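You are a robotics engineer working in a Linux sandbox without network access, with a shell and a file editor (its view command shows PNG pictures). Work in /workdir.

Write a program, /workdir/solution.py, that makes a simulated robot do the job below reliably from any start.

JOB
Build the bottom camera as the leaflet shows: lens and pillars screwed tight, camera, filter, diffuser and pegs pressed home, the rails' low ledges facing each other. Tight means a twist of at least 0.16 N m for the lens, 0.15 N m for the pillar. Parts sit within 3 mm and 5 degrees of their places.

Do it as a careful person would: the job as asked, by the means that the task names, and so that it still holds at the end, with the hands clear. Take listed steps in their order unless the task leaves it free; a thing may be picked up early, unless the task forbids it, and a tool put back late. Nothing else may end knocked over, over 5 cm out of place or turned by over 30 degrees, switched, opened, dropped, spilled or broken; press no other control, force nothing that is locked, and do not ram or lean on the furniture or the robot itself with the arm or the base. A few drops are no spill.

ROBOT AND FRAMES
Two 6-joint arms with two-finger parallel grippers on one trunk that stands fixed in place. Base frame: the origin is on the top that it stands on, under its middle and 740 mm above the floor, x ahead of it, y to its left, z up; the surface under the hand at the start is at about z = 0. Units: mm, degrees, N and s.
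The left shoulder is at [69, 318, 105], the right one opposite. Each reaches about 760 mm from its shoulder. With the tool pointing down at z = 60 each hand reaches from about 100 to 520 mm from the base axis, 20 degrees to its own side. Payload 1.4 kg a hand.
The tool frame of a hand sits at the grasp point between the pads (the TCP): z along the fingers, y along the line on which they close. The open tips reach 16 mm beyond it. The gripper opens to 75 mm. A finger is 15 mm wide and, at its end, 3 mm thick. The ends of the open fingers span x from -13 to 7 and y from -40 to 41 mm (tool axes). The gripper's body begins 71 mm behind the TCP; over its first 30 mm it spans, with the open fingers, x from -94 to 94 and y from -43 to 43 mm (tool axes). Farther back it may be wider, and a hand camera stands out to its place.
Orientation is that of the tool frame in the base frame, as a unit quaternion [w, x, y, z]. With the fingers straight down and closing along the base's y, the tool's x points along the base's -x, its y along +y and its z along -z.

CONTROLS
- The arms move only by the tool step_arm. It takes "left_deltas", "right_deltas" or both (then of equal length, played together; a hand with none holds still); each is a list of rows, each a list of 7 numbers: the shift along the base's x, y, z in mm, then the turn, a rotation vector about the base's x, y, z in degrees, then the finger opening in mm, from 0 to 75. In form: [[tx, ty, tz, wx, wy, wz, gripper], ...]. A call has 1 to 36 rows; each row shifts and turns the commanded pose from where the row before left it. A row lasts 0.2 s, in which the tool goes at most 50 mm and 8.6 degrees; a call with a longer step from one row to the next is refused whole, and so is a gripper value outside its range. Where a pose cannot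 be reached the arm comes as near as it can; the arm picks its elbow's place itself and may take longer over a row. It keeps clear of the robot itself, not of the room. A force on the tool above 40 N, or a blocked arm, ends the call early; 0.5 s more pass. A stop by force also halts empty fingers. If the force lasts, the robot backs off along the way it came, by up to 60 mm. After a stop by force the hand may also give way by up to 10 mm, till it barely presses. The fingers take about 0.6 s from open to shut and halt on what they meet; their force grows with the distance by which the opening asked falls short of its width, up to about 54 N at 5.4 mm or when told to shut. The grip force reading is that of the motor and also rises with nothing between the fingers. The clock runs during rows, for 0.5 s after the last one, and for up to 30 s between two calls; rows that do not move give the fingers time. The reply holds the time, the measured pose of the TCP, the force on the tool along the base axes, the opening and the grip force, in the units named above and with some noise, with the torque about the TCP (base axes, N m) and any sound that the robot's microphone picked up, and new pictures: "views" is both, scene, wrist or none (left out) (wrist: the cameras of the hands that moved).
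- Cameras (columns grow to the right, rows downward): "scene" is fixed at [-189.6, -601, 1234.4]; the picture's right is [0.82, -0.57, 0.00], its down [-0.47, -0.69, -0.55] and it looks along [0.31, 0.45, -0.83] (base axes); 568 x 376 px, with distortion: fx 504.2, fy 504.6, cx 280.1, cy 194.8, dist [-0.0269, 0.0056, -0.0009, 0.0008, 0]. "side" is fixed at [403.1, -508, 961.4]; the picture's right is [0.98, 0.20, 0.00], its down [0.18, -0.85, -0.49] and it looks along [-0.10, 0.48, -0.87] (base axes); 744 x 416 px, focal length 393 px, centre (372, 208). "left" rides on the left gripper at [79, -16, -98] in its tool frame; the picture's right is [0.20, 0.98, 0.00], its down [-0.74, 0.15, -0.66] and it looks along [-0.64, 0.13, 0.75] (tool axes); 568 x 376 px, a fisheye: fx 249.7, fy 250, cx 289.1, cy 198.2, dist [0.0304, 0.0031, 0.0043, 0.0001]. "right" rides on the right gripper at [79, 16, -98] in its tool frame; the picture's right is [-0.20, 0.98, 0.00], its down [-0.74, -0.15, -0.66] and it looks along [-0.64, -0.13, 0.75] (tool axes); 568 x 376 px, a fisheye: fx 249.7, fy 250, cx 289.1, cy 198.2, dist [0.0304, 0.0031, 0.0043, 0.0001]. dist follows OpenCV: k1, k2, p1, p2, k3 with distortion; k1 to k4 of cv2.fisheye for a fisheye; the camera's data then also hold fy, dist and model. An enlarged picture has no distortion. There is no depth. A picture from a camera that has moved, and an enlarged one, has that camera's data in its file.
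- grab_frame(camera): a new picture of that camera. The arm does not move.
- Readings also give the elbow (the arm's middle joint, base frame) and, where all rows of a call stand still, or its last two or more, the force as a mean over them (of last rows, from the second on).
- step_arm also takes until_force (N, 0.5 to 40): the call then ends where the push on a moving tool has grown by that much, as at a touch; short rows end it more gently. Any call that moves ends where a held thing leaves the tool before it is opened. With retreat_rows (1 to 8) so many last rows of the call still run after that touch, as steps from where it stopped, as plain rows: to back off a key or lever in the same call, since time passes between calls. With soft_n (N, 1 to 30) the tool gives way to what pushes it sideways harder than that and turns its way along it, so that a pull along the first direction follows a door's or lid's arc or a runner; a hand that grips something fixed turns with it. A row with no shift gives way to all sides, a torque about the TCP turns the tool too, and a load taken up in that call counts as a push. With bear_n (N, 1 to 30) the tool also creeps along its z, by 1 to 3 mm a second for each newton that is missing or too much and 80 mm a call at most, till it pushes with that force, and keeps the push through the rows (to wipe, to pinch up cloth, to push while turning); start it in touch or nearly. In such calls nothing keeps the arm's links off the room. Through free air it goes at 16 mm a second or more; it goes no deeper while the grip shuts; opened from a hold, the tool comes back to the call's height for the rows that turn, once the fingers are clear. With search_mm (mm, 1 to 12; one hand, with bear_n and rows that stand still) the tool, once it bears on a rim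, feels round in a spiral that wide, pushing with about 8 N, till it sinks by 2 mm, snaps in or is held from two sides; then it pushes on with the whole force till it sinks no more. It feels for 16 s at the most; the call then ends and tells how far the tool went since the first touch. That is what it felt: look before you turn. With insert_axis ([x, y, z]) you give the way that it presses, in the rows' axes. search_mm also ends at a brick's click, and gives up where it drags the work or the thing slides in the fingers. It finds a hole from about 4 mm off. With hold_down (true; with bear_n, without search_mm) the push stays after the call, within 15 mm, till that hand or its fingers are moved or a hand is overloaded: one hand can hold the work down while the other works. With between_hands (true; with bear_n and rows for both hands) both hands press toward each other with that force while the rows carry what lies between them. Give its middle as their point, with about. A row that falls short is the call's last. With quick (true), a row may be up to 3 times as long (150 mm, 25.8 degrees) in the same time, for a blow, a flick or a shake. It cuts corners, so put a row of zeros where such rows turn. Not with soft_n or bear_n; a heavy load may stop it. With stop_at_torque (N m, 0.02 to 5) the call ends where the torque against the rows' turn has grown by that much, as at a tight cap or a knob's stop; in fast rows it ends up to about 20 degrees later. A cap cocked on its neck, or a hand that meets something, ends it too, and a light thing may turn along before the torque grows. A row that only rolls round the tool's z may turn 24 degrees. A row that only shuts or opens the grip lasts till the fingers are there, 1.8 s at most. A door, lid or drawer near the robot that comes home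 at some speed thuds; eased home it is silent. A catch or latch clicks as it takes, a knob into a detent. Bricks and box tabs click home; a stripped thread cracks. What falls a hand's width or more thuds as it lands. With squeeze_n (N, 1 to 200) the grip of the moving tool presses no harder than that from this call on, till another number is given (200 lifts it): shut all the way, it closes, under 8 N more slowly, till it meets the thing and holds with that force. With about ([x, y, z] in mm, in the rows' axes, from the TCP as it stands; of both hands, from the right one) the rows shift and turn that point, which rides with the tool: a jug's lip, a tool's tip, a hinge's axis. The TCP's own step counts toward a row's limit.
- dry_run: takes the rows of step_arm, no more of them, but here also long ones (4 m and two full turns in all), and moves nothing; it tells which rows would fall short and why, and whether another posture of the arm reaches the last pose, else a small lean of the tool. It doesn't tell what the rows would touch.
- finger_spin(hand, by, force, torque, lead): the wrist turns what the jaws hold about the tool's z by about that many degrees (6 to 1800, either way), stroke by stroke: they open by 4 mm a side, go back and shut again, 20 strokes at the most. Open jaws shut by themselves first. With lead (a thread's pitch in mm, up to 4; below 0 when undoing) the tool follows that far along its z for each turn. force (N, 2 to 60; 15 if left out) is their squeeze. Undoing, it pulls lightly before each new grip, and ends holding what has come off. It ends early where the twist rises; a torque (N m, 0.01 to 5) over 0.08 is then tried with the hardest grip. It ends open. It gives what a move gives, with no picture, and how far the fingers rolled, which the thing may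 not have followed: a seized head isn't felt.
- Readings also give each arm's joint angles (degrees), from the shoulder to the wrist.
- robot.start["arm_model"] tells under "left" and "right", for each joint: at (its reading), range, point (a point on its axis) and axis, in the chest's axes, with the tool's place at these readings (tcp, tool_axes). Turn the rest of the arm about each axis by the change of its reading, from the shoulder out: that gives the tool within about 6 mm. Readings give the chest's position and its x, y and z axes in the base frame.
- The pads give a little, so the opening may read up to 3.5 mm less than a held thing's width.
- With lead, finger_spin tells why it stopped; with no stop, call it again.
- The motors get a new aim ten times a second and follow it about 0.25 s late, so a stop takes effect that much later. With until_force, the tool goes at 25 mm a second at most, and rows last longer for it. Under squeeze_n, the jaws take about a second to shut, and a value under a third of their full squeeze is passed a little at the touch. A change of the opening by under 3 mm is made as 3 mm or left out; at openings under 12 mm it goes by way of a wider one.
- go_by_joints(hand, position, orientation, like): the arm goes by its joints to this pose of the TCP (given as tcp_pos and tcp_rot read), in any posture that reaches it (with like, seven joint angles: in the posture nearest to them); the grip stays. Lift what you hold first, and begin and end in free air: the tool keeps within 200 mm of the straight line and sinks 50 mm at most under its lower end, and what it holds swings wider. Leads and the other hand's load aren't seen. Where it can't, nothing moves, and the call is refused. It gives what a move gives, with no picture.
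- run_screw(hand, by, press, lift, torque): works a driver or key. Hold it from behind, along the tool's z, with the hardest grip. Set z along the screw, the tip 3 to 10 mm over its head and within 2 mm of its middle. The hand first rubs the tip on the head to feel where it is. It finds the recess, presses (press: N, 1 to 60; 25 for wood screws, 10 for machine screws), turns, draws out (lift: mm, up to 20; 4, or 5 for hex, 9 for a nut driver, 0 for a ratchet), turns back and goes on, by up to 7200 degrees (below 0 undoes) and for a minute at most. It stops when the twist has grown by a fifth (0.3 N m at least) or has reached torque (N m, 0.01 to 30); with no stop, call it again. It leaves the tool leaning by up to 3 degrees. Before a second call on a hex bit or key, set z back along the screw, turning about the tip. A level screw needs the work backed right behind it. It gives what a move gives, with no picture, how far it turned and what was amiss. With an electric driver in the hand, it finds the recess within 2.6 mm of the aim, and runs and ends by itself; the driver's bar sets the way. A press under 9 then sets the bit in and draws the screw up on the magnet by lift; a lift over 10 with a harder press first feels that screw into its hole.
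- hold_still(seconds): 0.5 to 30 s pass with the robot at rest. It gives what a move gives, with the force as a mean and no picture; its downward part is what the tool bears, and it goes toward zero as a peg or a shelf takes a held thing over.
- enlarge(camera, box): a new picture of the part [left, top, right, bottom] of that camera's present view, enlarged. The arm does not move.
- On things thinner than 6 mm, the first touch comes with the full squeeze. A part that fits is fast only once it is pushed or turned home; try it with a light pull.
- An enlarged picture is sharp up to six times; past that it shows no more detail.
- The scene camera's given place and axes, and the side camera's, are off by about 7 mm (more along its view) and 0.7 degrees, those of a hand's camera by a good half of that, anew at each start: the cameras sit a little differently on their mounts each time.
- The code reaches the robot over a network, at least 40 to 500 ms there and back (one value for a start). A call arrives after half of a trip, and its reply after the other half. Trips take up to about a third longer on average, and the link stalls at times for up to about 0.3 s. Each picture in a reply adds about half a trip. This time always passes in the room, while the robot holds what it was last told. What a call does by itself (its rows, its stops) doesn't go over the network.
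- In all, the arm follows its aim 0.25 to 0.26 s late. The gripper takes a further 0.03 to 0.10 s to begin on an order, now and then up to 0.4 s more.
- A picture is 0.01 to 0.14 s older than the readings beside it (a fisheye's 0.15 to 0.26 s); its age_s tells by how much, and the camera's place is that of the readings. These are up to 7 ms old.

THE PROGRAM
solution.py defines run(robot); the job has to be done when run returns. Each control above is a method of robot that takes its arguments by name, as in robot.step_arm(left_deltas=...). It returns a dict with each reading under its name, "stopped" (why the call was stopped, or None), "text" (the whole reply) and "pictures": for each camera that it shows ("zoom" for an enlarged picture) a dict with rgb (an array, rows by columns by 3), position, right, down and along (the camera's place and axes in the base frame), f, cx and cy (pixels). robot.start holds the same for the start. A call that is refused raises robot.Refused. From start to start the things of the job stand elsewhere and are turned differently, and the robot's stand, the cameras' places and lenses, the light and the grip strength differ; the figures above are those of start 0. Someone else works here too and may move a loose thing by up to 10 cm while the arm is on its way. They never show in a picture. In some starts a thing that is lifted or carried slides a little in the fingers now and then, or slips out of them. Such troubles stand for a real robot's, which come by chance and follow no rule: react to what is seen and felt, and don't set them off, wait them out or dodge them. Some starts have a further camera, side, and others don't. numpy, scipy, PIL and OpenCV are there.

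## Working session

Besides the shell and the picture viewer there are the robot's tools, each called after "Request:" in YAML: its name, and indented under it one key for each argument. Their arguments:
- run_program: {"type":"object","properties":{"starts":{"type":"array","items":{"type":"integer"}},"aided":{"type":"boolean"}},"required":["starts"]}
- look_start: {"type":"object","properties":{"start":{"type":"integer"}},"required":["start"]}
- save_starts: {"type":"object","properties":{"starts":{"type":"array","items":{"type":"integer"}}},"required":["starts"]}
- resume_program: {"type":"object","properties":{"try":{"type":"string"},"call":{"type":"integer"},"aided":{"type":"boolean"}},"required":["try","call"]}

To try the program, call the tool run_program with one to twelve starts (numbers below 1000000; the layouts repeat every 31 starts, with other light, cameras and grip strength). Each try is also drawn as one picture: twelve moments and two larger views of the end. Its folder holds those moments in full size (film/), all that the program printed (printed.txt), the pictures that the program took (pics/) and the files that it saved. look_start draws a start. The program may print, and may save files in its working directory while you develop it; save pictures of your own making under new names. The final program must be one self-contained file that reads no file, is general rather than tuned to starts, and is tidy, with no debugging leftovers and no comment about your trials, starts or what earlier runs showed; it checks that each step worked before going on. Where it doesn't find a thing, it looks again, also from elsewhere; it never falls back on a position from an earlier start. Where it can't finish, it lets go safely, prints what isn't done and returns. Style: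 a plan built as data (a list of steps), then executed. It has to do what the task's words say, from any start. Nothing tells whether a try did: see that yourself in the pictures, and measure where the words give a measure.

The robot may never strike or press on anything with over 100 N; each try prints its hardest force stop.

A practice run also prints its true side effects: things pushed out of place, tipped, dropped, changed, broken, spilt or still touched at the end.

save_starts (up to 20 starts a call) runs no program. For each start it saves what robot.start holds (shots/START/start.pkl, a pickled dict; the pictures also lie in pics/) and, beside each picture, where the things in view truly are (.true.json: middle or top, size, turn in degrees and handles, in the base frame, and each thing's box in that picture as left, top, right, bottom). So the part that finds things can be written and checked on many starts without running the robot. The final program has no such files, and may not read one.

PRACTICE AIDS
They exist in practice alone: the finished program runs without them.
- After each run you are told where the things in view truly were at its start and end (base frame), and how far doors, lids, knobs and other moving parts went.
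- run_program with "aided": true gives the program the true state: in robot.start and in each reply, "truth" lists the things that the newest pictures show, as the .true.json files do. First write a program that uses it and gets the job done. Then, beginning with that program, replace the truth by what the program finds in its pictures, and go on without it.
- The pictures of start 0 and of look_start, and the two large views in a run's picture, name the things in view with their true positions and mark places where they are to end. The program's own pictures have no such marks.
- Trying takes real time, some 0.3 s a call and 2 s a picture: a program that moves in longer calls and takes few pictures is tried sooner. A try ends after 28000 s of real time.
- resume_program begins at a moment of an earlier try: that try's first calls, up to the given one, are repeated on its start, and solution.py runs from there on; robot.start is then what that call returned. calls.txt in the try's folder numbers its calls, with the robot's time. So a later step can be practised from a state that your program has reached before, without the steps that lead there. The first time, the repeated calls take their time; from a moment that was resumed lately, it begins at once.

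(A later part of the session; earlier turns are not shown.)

View /workdir/pics/m.png

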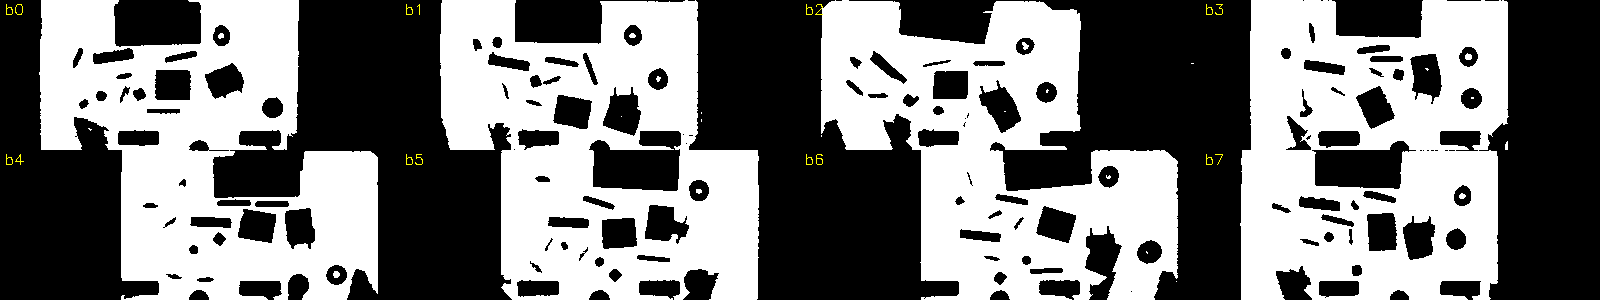

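```bash
cd /workdir; ls; ls dev dev/src; wc -l dev/src/*; cat dev/src/1_geo* dev/src/2_shape*
```

```text
__pycache__
dev
lay.py
mont.py
pics
runs
shots
solution.py
start0
dev:
L.sh
__pycache__
build.py
cal2.py
cal3.py
cal4.py
cal5.py
cal6.py
calan.py
dbg.py
e1.py
ex.py
exp25.py
exp28.py
fing.py
fing2.py
geo.py
kin.py
main.py
mv.py
plot.py
shp.py
src
sub.py
sv.py
sv2.py
t1.py
t2.py
t3.py
t4.py
vis.py

dev/src:
1_geo.py
2_shape.py
3_vision.py
4_arm.py
5_parts.py
6_world.py
70_route.py
75_find.py
8_hand.py
90_mount.py
   94 dev/src/1_geo.py
  318 dev/src/2_shape.py
  218 dev/src/3_vision.py
  241 dev/src/4_arm.py
  116 dev/src/5_parts.py
  168 dev/src/6_world.py
   70 dev/src/70_route.py
  134 dev/src/75_find.py
  110 dev/src/8_hand.py
  178 dev/src/90_mount.py
 1647 total
"""Builds the bottom camera with two arms, guided by the cameras on their hands.

One Kalman filter holds the errors of both arms and the pose of every part; it is fed by fitting
the edges of part models to pictures. A planner picks hand, grasp and path, and sets a part down
on the way where it has to be turned or passed to the other hand. PLAN lists the steps.
Units are mm, degrees, N and s; poses are 4x4 matrices in the robot's base frame.
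"""
import itertools
import re
from contextlib import contextmanager
from dataclasses import dataclass

import cv2
import numpy as np
from numpy.linalg import inv, norm
from scipy.spatial.transform import Rotation

EX, EY, EZ = np.eye(3)
CORNERS = [(1, 1), (1, -1), (-1, -1), (-1, 1)]
BACK_WALL = 750     # the partition behind the bench
RANDOM = np.random.default_rng(0)


class Trouble(Exception):
    """An action did not have the effect that it should have had."""


# ---------------------------------------------------------------- rigid motions

def pose(shift=(0, 0, 0), turn=(0, 0, 0)):
    """Pose(s) from a shift and a rotation vector."""
    shift, turn = np.broadcast_arrays(np.asarray(shift, float), np.asarray(turn, float))
    T = np.zeros(shift.shape[:-1] + (4, 4))
    R = Rotation.from_rotvec(turn.reshape(-1, 3).copy(), degrees=True).as_matrix()
    T[..., :3, :3], T[..., :3, 3], T[..., 3, 3] = R.reshape(shift.shape + (3,)), shift, 1
    return T


def turned(axis, angle):
    return pose(turn=np.multiply.outer(angle, axis))


def raised(T, height):
    return pose(np.multiply.outer(height, EZ)) @ T


def motion(d):
    return pose(d[..., :3], d[..., 3:])


def twist(T):
    """The inverse of motion()."""
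    return np.r_[T[:3, 3], Rotation.from_matrix(T[:3, :3]).as_rotvec(degrees=True)]


def difference(A, B):
    """Shift and turn, in the outer axes, that lead from B to A."""
    return np.r_[A[:3, 3] - B[:3, 3], twist(A @ inv(B))[3:]]


def nudged(T, d):
    """The inverse of difference()."""
    return pose(T[:3, 3] + d[..., :3], d[..., 3:]) @ pose(-T[:3, 3]) @ T


def apply(T, points):
    if T.ndim == 2:
        return points @ T[:3, :3].T + T[:3, 3]
    return points @ T[:, :3, :3].transpose(0, 2, 1) + T[:, None, :3, 3]


def adjoint(T):
    """Maps a small motion of frame T to the same motion of the outer frame."""
    A = np.zeros((6, 6))
    A[:3, :3] = A[3:, 3:] = T[:3, :3]
    A[:3, 3:] = np.radians(np.cross(T[:3, 3], T[:3, :3].T).T)
    return A


def from_axes(origin, *axes):
    T = pose(origin)
    T[:3, :3] = Rotation.from_matrix(np.transpose(axes)).as_matrix()
    return T


def lean(T):
    """Angle between a pose's z axis and the outer z axis."""
    return np.degrees(np.arccos(np.clip(T[..., 2, 2], -1, 1)))


def unit(v):
    return v / (norm(v, axis=-1, keepdims=True) + 1e-12)


# ---------------------------------------------------------------- shapes

class Shape:
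    """Solids, for clearance and for what hides what, and edges, for fitting to pictures.

    An edge sample holds a point, its direction, the normals and widths of the two faces that
    meet there, its rounding, and whether it also shows when it is not part of the outline."""

    def __init__(self):
        self.solids, self.samples, self.cones = [], np.zeros((0, 16)), []

    def edge(self, points, along, a, b, rounding=0, widths=(99, 99), crease=True):
        columns = [np.broadcast_to(v, (len(points), len(np.atleast_2d(v)[0])))
                   for v in (points, along, a, b, (rounding, *widths, crease))]
        self.samples = np.vstack([self.samples, np.hstack(columns)])

    def line(self, start, end, a, b, spacing=5, **options):
        span = np.subtract(end, start)
        count = int(np.clip(norm(span) / spacing, 3, 24))
        points = start + np.outer((np.arange(count) + 0.5) / count * 0.92 + 0.04, span)
        self.edge(points, unit(span), a, b, **options)

    def rim(self, centre, radius, a, b, rounding=0, **options):
        """A circular edge; the normals a and b are given as (outward, upward)."""
        count = int(np.clip(2 * radius, 12, 56))
        out = turned(EZ, (np.arange(count) + 0.5) * 360 / count)[:, :3, 0]
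        a, b = out * a[0] + EZ * a[1], out * b[0] + EZ * b[1]
        points = centre + radius * out - rounding * (a + b)
        self.edge(points, np.cross(EZ, out), a, b, rounding, **options)

    def solid(self, low, high, is_round=False, bore=0):
        centre, half = np.add(high, low) / 2, np.subtract(high, low) / 2
        self.solids.append((centre, half, is_round, bore))
        return self

    def box(self, low, high, rounding=0, crease=True):
        self.solid(np.add(low, 0.3 * rounding), np.subtract(high, 0.3 * rounding))
        centre, half, axes = np.add(high, low) / 2, np.subtract(high, low) / 2, np.eye(3)
        for i, (a, b) in itertools.product(range(3), CORNERS):
            j, k = (i + 1) % 3, (i + 2) % 3
            middle = centre + (a * axes[j] + b * axes[k]) * (half - rounding)
            reach = axes[i] * (half - rounding)
            self.line(middle - reach, middle + reach, a * axes[j], b * axes[k], rounding=rounding,
                      widths=(2 * half[k], 2 * half[j]), crease=crease)

    def cylinder(self, radius, z0, z1, at=(0, 0), top_radius=None, bore=0, ends=(-1, 1), **options):
        """A cylinder, cone or tube along z; ends tells which of its rims can be seen."""
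        radii = {-1: radius, 1: top_radius or radius}
        rounding = options.get("rounding", 0)
        half = min(radii.values()) - 0.3 * rounding
        self.solid((*np.subtract(at, half), z0), (*np.add(at, half), z1 - 0.3 * rounding), True, bore)
        for end in ends:
            centre, widths = (*at, z1 if end > 0 else z0), (z1 - z0, radii[end] - bore)
            self.rim(centre, radii[end], (1, 0), (0, end), widths=widths, **options)
            if bore:
                self.rim(centre, bore, (-1, 0), (0, end), widths=widths)
        self.cones.append((at, radius, radii[1], z0 + rounding, z1 - rounding))

    def bounds(self):
        """Centre and radius of a ball that holds the shape."""
        ends = np.array([c + s * half for c, half, _, _ in self.solids for s in (-1, 1)])
        return (ends.max(0) + ends.min(0)) / 2, norm(np.ptp(ends, axis=0)) / 2

    def edges(self, eye, focal):
        """Points and directions of the edges that show from eye."""
        points, along, a, b = (self.samples[:, i:i + 3] for i in (0, 3, 6, 9))
        rounding, width_a, width_b, crease = self.samples[:, 12:].T
        sight, distance = unit(eye - points), norm(eye - points, axis=1)
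        face_a, face_b = (a * sight).sum(1), (b * sight).sum(1)
        outline = face_a * face_b < 0
        across = unit(np.cross(sight, along))
        across *= np.sign((across * (a + b)).sum(1))[:, None]
        points = points + rounding[:, None] * np.where(outline[:, None], across, unit(a + b))
        distinct = np.minimum(face_a * width_a, face_b * width_b) * focal / distance > 3
        shown = outline | (distinct & (crease > 0))
        points, along = [points[shown]], [along[shown]]
        for at, r0, r1, z0, z1 in self.cones:
            offset, slope = eye[:2] - at, (r1 - r0) / (z1 - z0)
            cosine = (r0 + (eye[2] - z0) * slope) / norm(offset)
            count = int(np.clip((z1 - z0) / 2.5, 2, 24))
            rise = (z1 - z0) * ((np.arange(count) + 0.5) / count * 0.9 + 0.05)
            for side in (-1, 1) if abs(cosine) < 1 else ():
                angle = np.arctan2(offset[1], offset[0]) + side * np.arccos(cosine)
                out = np.array([np.cos(angle), np.sin(angle), 0])
                points.append((*at, z0) + r0 * out + np.outer(rise, EZ + slope * out))
                along.append(np.tile(EZ + slope * out, (count, 1)))
        points, along = np.vstack(points), np.vstack(along)
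        shown = ~self.hides(eye, points)
        return points[shown], along[shown]

    def hides(self, eye, points, margin=-0.15):
        """Which points lie behind the shape, grown by margin, as seen from eye."""
        rays = points - eye + 1e-9
        hidden = np.zeros(len(points), bool)
        for centre, half, is_round, bore in self.solids:
            start = eye - centre
            low, high = (-half - margin - start) / rays, (half + margin - start) / rays
            enter = np.minimum(low, high).max(1).clip(0)
            leave = np.maximum(low, high).min(1).clip(None, 1)
            if is_round:
                square = (rays[:, :2] ** 2).sum(1)
                nearest = -rays[:, :2] @ start[:2] / square
                miss = start[:2] @ start[:2] / square - nearest ** 2
                outer, inner = (np.sqrt((r * r / square - miss).clip(0))
                                for r in (half[0] + margin, max(bore - margin, 0)))
                enter, leave = np.maximum(enter, nearest - outer), np.minimum(leave, nearest + outer)
                leave[(enter > nearest - inner) & (leave < nearest + inner)] = -1
            hidden |= enter < leave
        return hidden

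    def centroid(self):
        return np.average([solid[0] for solid in self.solids], 0, [solid[1].prod() for solid in self.solids])

    def scatter(self):
        """Random points within the shape."""
        points = []
        for centre, half, is_round, bore in self.solids:
            inner = RANDOM.uniform(-1, 1, (int(half.prod() / 8) + 1, 3)) * np.maximum(half - 1.5, 0.1)
            radius = norm(inner[:, :2], axis=1)
            points.append(centre + (inner[(radius < half[0] - 1.5) & (radius > bore)] if is_round else inner))
        return RANDOM.permutation(np.vstack(points))[:1000]

    def balls(self):
        """Rows of centre and radius that roughly fill the shape."""
        rows = []
        for centre, half, is_round, _ in self.solids:
            radius = min(half.min(), 13)
            steps = [np.linspace(radius - h, h - radius, int((h - radius) / 6 + 1.9)) for h in half]
            grid = np.array(list(itertools.product(*steps)))
            if is_round:
                grid = grid[norm(grid[:, :2], axis=1) <= half[0] - radius + 3]
            rows.append(np.c_[centre + grid, np.full(len(grid), radius)])
        return np.vstack(rows)


class Fingers(Shape):
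    """The gripper at one opening, in the tool frame."""

    # A finger's cross-sections: z, least x, greatest x, thickness.
    SECTIONS = np.array([(-71, -92, 14, 25), (-54, -88, 11, 25), (-40, -55, 10, 18),
                         (-15, -29, 8, 8), (0, -18, 7, 5), (14, -5, 7, 3)], float)
    OUTER = np.array([(6.24, 3.0, 13.3), (6.41, 7.56, -13.13), (6.51, 23.65, -51.94)])
    INNER = np.array([(6.8, -0.08, 13.95), (-4.61, -0.04, 14.29), (-17.49, 0, 0.35)])
    # Balls round the gripper's body and the wrist.
    BODY = np.array([(x, y, -84, 17) for x in (-80, -54, -28, -2) for y in (-30, 0, 30)]
                    + [(-44, 0, z, 38) for z in (-115, -140, -166)] + [(25, 0, -125, 15)], float)

    def __init__(self, opening):
        super().__init__()
        self.opening = opening
        self.solid((-20, -opening / 2 - 20, -50), (10, opening / 2 + 20, 14))

    def edges(self, eye, focal):
        points, along = [], []
        for side in (-1, 1):
            inner_shows = side * eye[1] < self.opening / 2 - 3
            for corners in (self.OUTER, self.INNER)[:1 + inner_shows]:
                corners = (corners + EY * self.opening / 2) * (1, side, 1)
                for start, end in zip(corners, corners[1:]):
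                    points.append(start + np.outer(np.linspace(0.08, 0.85, 14), end - start))
                    along.append(np.tile(unit(end - start), (14, 1)))
        return np.vstack(points), np.vstack(along)

    def hides(self, eye, points, margin=0.7):
        z = np.arange(-70, 14.1, 3)
        least, greatest, thickness = (np.interp(z, *self.SECTIONS[:, [0, i]].T) for i in (1, 2, 3))
        rays = points - eye
        share = (z - eye[2]) / np.maximum(rays[:, 2:], 1e-3)
        x, y = eye[0] + share * rays[:, :1], eye[1] + share * rays[:, 1:2]
        depth = np.abs(y) - self.opening / 2
        finger = (x > least - margin) & (x < greatest + margin) \
            & (depth > -margin) & (depth < thickness + margin)
        body = (z < -58) & (x < 10) & (np.abs(y) < 75)
        return ((finger | body) & (share < 1)).any(1)

    def balls(self):
        rows = []
        for z in (14, 7, 0, -8, -17, -28, -40, -54, -68):
            least, greatest, thickness = (np.interp(z, *self.SECTIONS[:, [0, i]].T) for i in (1, 2, 3))
            radius = thickness / 2
            for x in np.linspace(least + radius, greatest - radius, 3 if z > -10 else 4):
                rows.append((x, radius, z, radius))
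        rows = np.array(rows + [(x, y, -56, 4) for x in (-93, 11) for y in (4, 26)]) + (0, self.opening / 2, 0, 0)
        return np.vstack([rows, rows * (1, -1, 1, 1)])


def base_shape():
    shape = Shape()
    shape.box((-88, -70, 0), (88, 70, 14), rounding=1.4, crease=False)
    for a, b in CORNERS:
        shape.cylinder(4, 14, 25.7, (72.2 * a, 54.2 * b), ends=(1,))
    inner, outer, top = 22.65, 28.25, 23.2
    for side in turned(EZ, [0, 90, 180, 270]):
        out, across = side[:3, 0], side[:3, 1]
        ends = apply(side, np.array([(inner, -outer, 14), (outer, outer, top)]))
        shape.solid(ends.min(0), ends.max(0))
        for reach, normal in ((outer, out), (inner, -out)):
            for z, widths in ((14, (99, 99)), (top, (9, 5.6))):
                middle = out * reach + z * EZ
                shape.line(middle - across * reach, middle + across * reach, normal, EZ, widths=widths)
    return shape


def camera_shape():
    shape = Shape()
    shape.box((-22, -22, 0), (22, 22, 40), rounding=2, crease=False)
    shape.cylinder(17, 40, 45, bore=12.9, ends=(1,))
    shape.rim((0, 0, 40), 17, (1, 0), (0, 1))
    return shape


def lens_shape():
    shape = Shape()
    shape.cylinder(12, 0, 4, ends=(-1,))
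    shape.cylinder(17, 4, 40)
    shape.cylinder(14.8, 40, 48, ends=(1,))
    for z in (20.8, 22.1):
        shape.rim((0, 0, z), 17, (1, 0), (1, 0))
    shape.rim((0, 0, 48), 12, (0, 1), (0, 1))
    return shape


def filter_shape():
    shape = Shape()
    shape.cylinder(19, 0, 12, rounding=1, crease=False)
    shape.rim((0, 0, 12), 15, (0, 1), (0, 1))
    return shape


def pillar_shape():
    shape = Shape()
    shape.cylinder(13, 0, 80, rounding=0.7)
    shape.cylinder(3.6, 80, 90, ends=())
    shape.cylinder(3.6, 90, 93, top_radius=2.2, ends=(1,))
    return shape


def plate_shape():
    shape = Shape()
    shape.box((-84, -66, 0), (84, 66, 6))
    shape.cylinder(25, 6, 16, bore=21.3, ends=(1,))
    shape.rim((0, 0, 6), 25, (1, 0), (0, 1))
    for a, b in CORNERS:
        shape.rim((72 * a, 54 * b, 6), 4.6, (-1, 0), (0, 1))
        shape.rim((64 * a, 28 * b, 6), 4.4, (-1, 0), (0, 1))
    return shape


def light_shape():
    shape = Shape()
    shape.cylinder(46, 0, 28, bore=26.2)
    return shape


def diffuser_shape():
    shape = Shape()
    shape.cylinder(25.5, 0, 8, bore=21.5, ends=(-1,))
    shape.cylinder(46, 8, 16, bore=21.5)
    return shape


def peg_shape():
    shape = Shape()
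    shape.cylinder(3.6, 0, 8, ends=())
    shape.cylinder(7, 8, 58, rounding=0.6, crease=False)
    shape.cylinder(3, 58, 63.6, ends=())
    shape.cylinder(3, 63.6, 67, top_radius=1.6, ends=(1,), crease=False)
    return shape


def rail_shape():
    shape = Shape()
    shape.box((-78, -7, 0), (78, 7, 10))
    shape.box((-56, -2.5, 10), (56, 7, 16))
    for x in (-64, 64):
        shape.rim((x, 0, 10), 3.4, (-1, 0), (0, 1))
    return shape


def holder_shape():
    shape = Shape()
    shape.box((-101, -22.3, 0), (101, 22.3, 13.5), crease=False)
    return shape


class Obstacles:
    """The table and a set of posed shapes, asked for their distance from balls."""

    FAR = 30.0

    def __init__(self, posed_shapes):
        self.solids, boxes = [], []
        for T, shape in posed_shapes:
            for centre, half, is_round, bore in shape.solids:
                frame = T @ pose(centre)
                self.solids.append((inv(frame).astype(np.float32), half, is_round, bore))
                boxes.append(frame[:3, 3] + np.outer((-1, 1), np.abs(frame[:3, :3]) @ half))
        self.low, self.high = np.array(boxes).transpose(1, 0, 2)

    def gaps(self, points, radii, floor=0):
        """For each row of balls, the least gap between them and anything."""
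        gaps = np.minimum(self.FAR, (points[..., 2] - radii).min(1) - floor)
        points, reach = points.astype(np.float32), radii.max() + self.FAR
        low, high = points.min(1)[:, None] - reach, points.max(1)[:, None] + reach
        near = ((self.low < high) & (self.high > low)).all(2)
        for i in np.flatnonzero(near.any(0)):
            to_local, half, is_round, bore = self.solids[i]
            x, y, z = np.abs(apply(to_local, points[near[:, i]])).transpose(2, 0, 1)
            if is_round:
                radius = np.hypot(x, y)
                side = np.maximum(radius - half[0], bore - radius)
            else:
                side = np.maximum(x - half[0], y - half[1])
            gap = (np.maximum(side, z - half[2]) - radii).min(1)
            gaps[near[:, i]] = np.minimum(gaps[near[:, i]], gap)
        return gaps
```

```bash
cd /workdir; cat dev/src/3_vision*
```

```text
# ---------------------------------------------------------------- estimation

class Unknown:
    """Six numbers of the filter's state: a pose within a parent, or six joint offsets."""

    def __init__(self, state, value, sigma, parent=None):
        self.state, self.value, self.parent = state, value, parent
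        self.index = slice(len(state.covariance), len(state.covariance) + 6)
        state.unknowns.append(self)
        state.covariance = np.pad(state.covariance, (0, 6))
        self.loosen(sigma)

    def spread(self, sigma):
        """The covariance that goes with six standard deviations."""
        return np.diag(np.square(sigma))

    def loosen(self, sigma, keep=1):
        """Keeps a share of the present uncertainty and adds to it."""
        covariance = self.state.covariance
        covariance[self.index] *= keep
        covariance[:, self.index] *= keep
        covariance[self.index, self.index] += self.spread(sigma)

    def reset(self, value, sigma, parent=None):
        self.value, self.parent = value, parent
        self.loosen(sigma, 0)

    def nudge(self, d):
        self.value = self.value + d if self.value.ndim == 1 else nudged(self.value, d)

    @property
    def pose(self):
        return self.parent.pose @ self.value if self.parent else self.value

    def jacobian(self):
        """How the state moves this frame, as a motion of the base frame."""
        outer = self.parent.pose if self.parent else np.eye(4)
        J = self.parent.jacobian() if self.parent else np.zeros((6, len(self.state.covariance)))
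        J[:, self.index] += adjoint(outer @ pose(self.value[:3, 3]))
        return J


class State:
    """An error-state Kalman filter."""

    def __init__(self):
        self.unknowns, self.covariance = [], np.zeros((0, 0))

    @contextmanager
    def undone(self):
        """Whatever is added or learnt within this block is forgotten after it."""
        unknowns, covariance = [(each, each.value) for each in self.unknowns], self.covariance.copy()
        yield
        self.unknowns, self.covariance = [each for each, _ in unknowns], covariance
        for each, value in unknowns:
            each.value = value

    def relative(self, camera, part):
        """A part's pose in a camera, with Jacobian and covariance in the part's own axes."""
        J = adjoint(inv(part.pose)) @ (part.jacobian() - camera.jacobian())
        return inv(camera.pose) @ part.pose, J, J @ self.covariance @ J.T

    def update(self, J, information, pull, noise):
        """Takes in the likelihood exp(pull.d - d.information.d / 2), blurred by noise, of d = J x."""
        blur = inv(np.eye(6) + information @ noise)
        information, pull, cross = blur @ information, blur @ pull, self.covariance @ J.T
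        gain = cross @ inv(np.eye(6) + information @ J @ cross)
        self.covariance -= gain @ information @ cross.T
        self.covariance = (self.covariance + self.covariance.T) / 2
        change = gain @ pull
        for unknown in self.unknowns:
            unknown.nudge(change[unknown.index])


@dataclass
class Fit:
    """A shape's pose in a camera, as its edges in one picture tell it."""
    pose: np.ndarray
    quality: float      # share of the shape's edge points that lie on an edge in the picture
    share: float        # share of its edge points that are in view
    information: np.ndarray
    pull: np.ndarray
    surprise: float     # squared distance from the expected pose, in standard deviations


def contrast(gradient):
    grey = gradient.mean(-1, keepdims=True)
    return np.sqrt(grey[..., 0] ** 2 + 3 * ((gradient - grey) ** 2).sum(-1))


class View:
    """One picture of a hand's camera, whole (fisheye) or enlarged (pinhole)."""

    def __init__(self, picture):
        self.rgb, self.maps = picture["rgb"], {}
        self.size = np.array(self.rgb.shape[1::-1])
        self.focal = np.array([picture["f"], picture.get("fy", picture["f"])])
        self.centre = np.array([picture["cx"], picture["cy"]])
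        self.fisheye = picture["dist"] if picture.get("model") == "fisheye" else None
        self.read_pose = from_axes(*(picture[key] for key in ("position", "right", "down", "along")))
        self.image = cv2.GaussianBlur(np.sqrt(self.rgb.astype(np.float32) * 160 + 400), (0, 0), 0.8)

    def pixels(self, points):
        if self.fisheye is None:
            return points[..., :2] / np.maximum(points[..., 2:], 1e-3) * self.focal + self.centre
        angle = np.arctan2(norm(points[..., :2], axis=-1), points[..., 2])
        bent = angle * np.polyval([*self.fisheye[::-1], 1], angle ** 2)
        return unit(points[..., :2]) * bent[..., None] * self.focal + self.centre

    def rays(self, uv):
        """The inverse of pixels(), for a whole picture."""
        flat, angles = (uv - self.centre) / self.focal, np.linspace(0, 1.5, 60)
        angle = np.interp(norm(flat, axis=-1), angles * np.polyval([*self.fisheye[::-1], 1], angles ** 2), angles)
        return np.concatenate([unit(flat) * np.sin(angle)[..., None], np.cos(angle)[..., None]], -1)

    def shows(self, points, border=4):
        uv = self.pixels(points)
        return (unit(points)[..., 2] > 0.45) & ((uv > border) & (uv < self.size - 1 - border)).all(-1)

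    def project_edges(self, T, points, along):
        """Pixels and pixel normals of edge points."""
        uv = self.pixels(apply(T, points))
        tangent = unit(self.pixels(apply(T, points + 0.1 * along)) - uv)
        return uv, tangent[..., ::-1] * (1, -1)

    def edge_jacobian(self, T, points, uv, normals):
        moved = self.pixels(apply(T @ motion(0.01 * np.eye(6)), points))
        return ((moved - uv) * normals).sum(-1).T / 0.01

    def edges_across(self, uv, normals, reach):
        """Offsets and strengths of the three clearest picture edges along each normal."""
        steps = np.arange(-reach - 2, reach + 3)
        lines = uv[:, None] + steps[:, None] * normals[:, None]
        sideways = normals[:, None, ::-1] * (1, -1)
        profile = sum(cv2.remap(self.image, (lines + k * sideways).astype(np.float32), None,
                                cv2.INTER_LINEAR, borderMode=cv2.BORDER_REPLICATE) for k in (-2, 0, 2))
        slope = contrast((profile[:, 2:] - profile[:, :-2]) / 6)
        before, here, after = slope[:, :-2], slope[:, 1:-1], slope[:, 2:]
        strength = np.where((here >= before) & (here > after) & (here > 1.2), here, 0)
        offset = steps[2:-2] + (before - after) / np.minimum(before - 2 * here + after, -1e-6) / 2
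        best = np.argsort(-strength, axis=1)[:, :3]
        return (np.take_along_axis(np.where(strength > 0, offset, 1e3), best, 1),
                np.take_along_axis(strength, best, 1))

    def edge_maps(self, scale):
        """Blurred maps of the edges of eight directions, in a picture scaled down."""
        if scale in self.maps:
            return self.maps[scale]
        image = cv2.resize(self.image, None, fx=scale, fy=scale, interpolation=cv2.INTER_AREA)
        dx, dy = cv2.Sobel(image, -1, 1, 0) / 8, cv2.Sobel(image, -1, 0, 1) / 8
        slopes = [contrast(dx * np.cos(a) + dy * np.sin(a)) for a in np.arange(8) * np.pi / 8]
        maps = np.array([np.clip((slopes[k] - slopes[k - 4] - 1) / 6, 0, 1) for k in range(8)], np.float32)
        maps = np.array([cv2.GaussianBlur(m, (0, 0), 1.2) for m in maps])
        maps[:, [0, -1]] = maps[:, :, [0, -1]] = 0
        self.maps[scale] = maps
        return maps

    def search(self, T, covariance, points, along, spread):
        """A few poses near T that put the edge points on picture edges; a random search."""
        scale = 2 ** min(0, round(2 * np.log2(max(5 / spread, 0.7 * norm(T[:3, 3]) / self.focal[0]))) / 2)
        maps, root = self.edge_maps(scale), np.linalg.cholesky(covariance)
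        pick = RANDOM.permutation(len(points))[:70]
        best = np.zeros((1, 6))
        for count, width in ((1200, 1.2), (700, 0.4), (400, 0.15)):
            tried = best[RANDOM.integers(len(best), size=count)] + width * RANDOM.normal(size=(count, 6))
            tried[:len(best)] = best
            uv, normals = self.project_edges(T @ motion(tried @ root.T), points[pick], along[pick])
            direction = np.round(np.arctan2(normals[..., 1], normals[..., 0]) * 8 / np.pi).astype(int) % 8
            u, v = ((uv + 0.5) * scale).astype(int).clip(0, np.array(maps.shape[:0:-1]) - 1).transpose(2, 0, 1)
            score = maps[direction, v, u].mean(1) - 0.001 * (tried ** 2).sum(1)
            best = tried[np.argsort(-score)[:20]]
        return list(T @ motion(best[[0, 2, 8]] @ root.T)), 2.5 / scale

    def fit(self, shape, expected, covariance, hidden):
        """Fits a shape near an expected pose; hidden() masks points that other things cover."""
        def visible(T):
            points, along = shape.edges(inv(T)[:3, 3], self.focal[0])
            shown = self.shows(apply(T, points))
            shown[shown] = ~hidden(apply(T, points[shown]))
            return points[shown], along[shown], shown.mean()

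        def refine(T, reach):
            for reach in np.ceil([reach + tolerance, reach / 2 + tolerance, 2 + tolerance]).astype(int):
                points, along, share = visible(T)
                if len(points) < 12:
                    return None
                uv, normals = self.project_edges(T, points, along)
                offsets, strengths = self.edges_across(uv, normals, reach)
                J, so_far = self.edge_jacobian(T, points, uv, normals), twist(inv(expected) @ T)
                d, rows = np.zeros(6), np.arange(len(points))
                for width in np.geomspace(reach, max(reach / 4, tolerance), 5):
                    misses = (offsets - (J @ d)[:, None]) / width
                    weights = np.minimum(strengths / 6, 1) / (1 + misses ** 2) ** 2
                    chosen = weights.argmax(1)
                    weight, offset = weights[rows, chosen] / width ** 2, offsets[rows, chosen]
                    information, pull = J.T @ (J * weight[:, None]), J.T @ (weight * offset)
                    d = np.linalg.solve(information + prior, pull - prior @ so_far)
                T = T @ motion(d)
            on_edge = np.abs(offsets - (J @ d)[:, None]) < tolerance
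            quality = (on_edge * np.minimum(strengths / 3, 1)).max(1).mean()
            return Fit(T, quality, share, information, pull + information @ so_far,
                       (so_far + d) @ prior @ (so_far + d))

        points, along, _ = visible(expected)
        if len(points) < 12:
            return None
        covariance = covariance + 0.01 * np.eye(6)
        prior = inv(covariance)
        tolerance = 0.6 + 0.12 * self.focal[0] / norm(expected[:3, 3])
        J = self.edge_jacobian(expected, points, *self.project_edges(expected, points, along))
        spread = np.sqrt(((J @ covariance) * J).sum(1).mean())
        fits = [refine(expected, min(2.5 * spread, 10))]
        if spread > 2.5:
            starts, reach = self.search(expected, covariance, points, along, spread)
            fits += [refine(T, reach) for T in starts]
        return max(filter(None, fits), key=lambda fit: fit.quality - 0.002 * fit.surprise, default=None)
```

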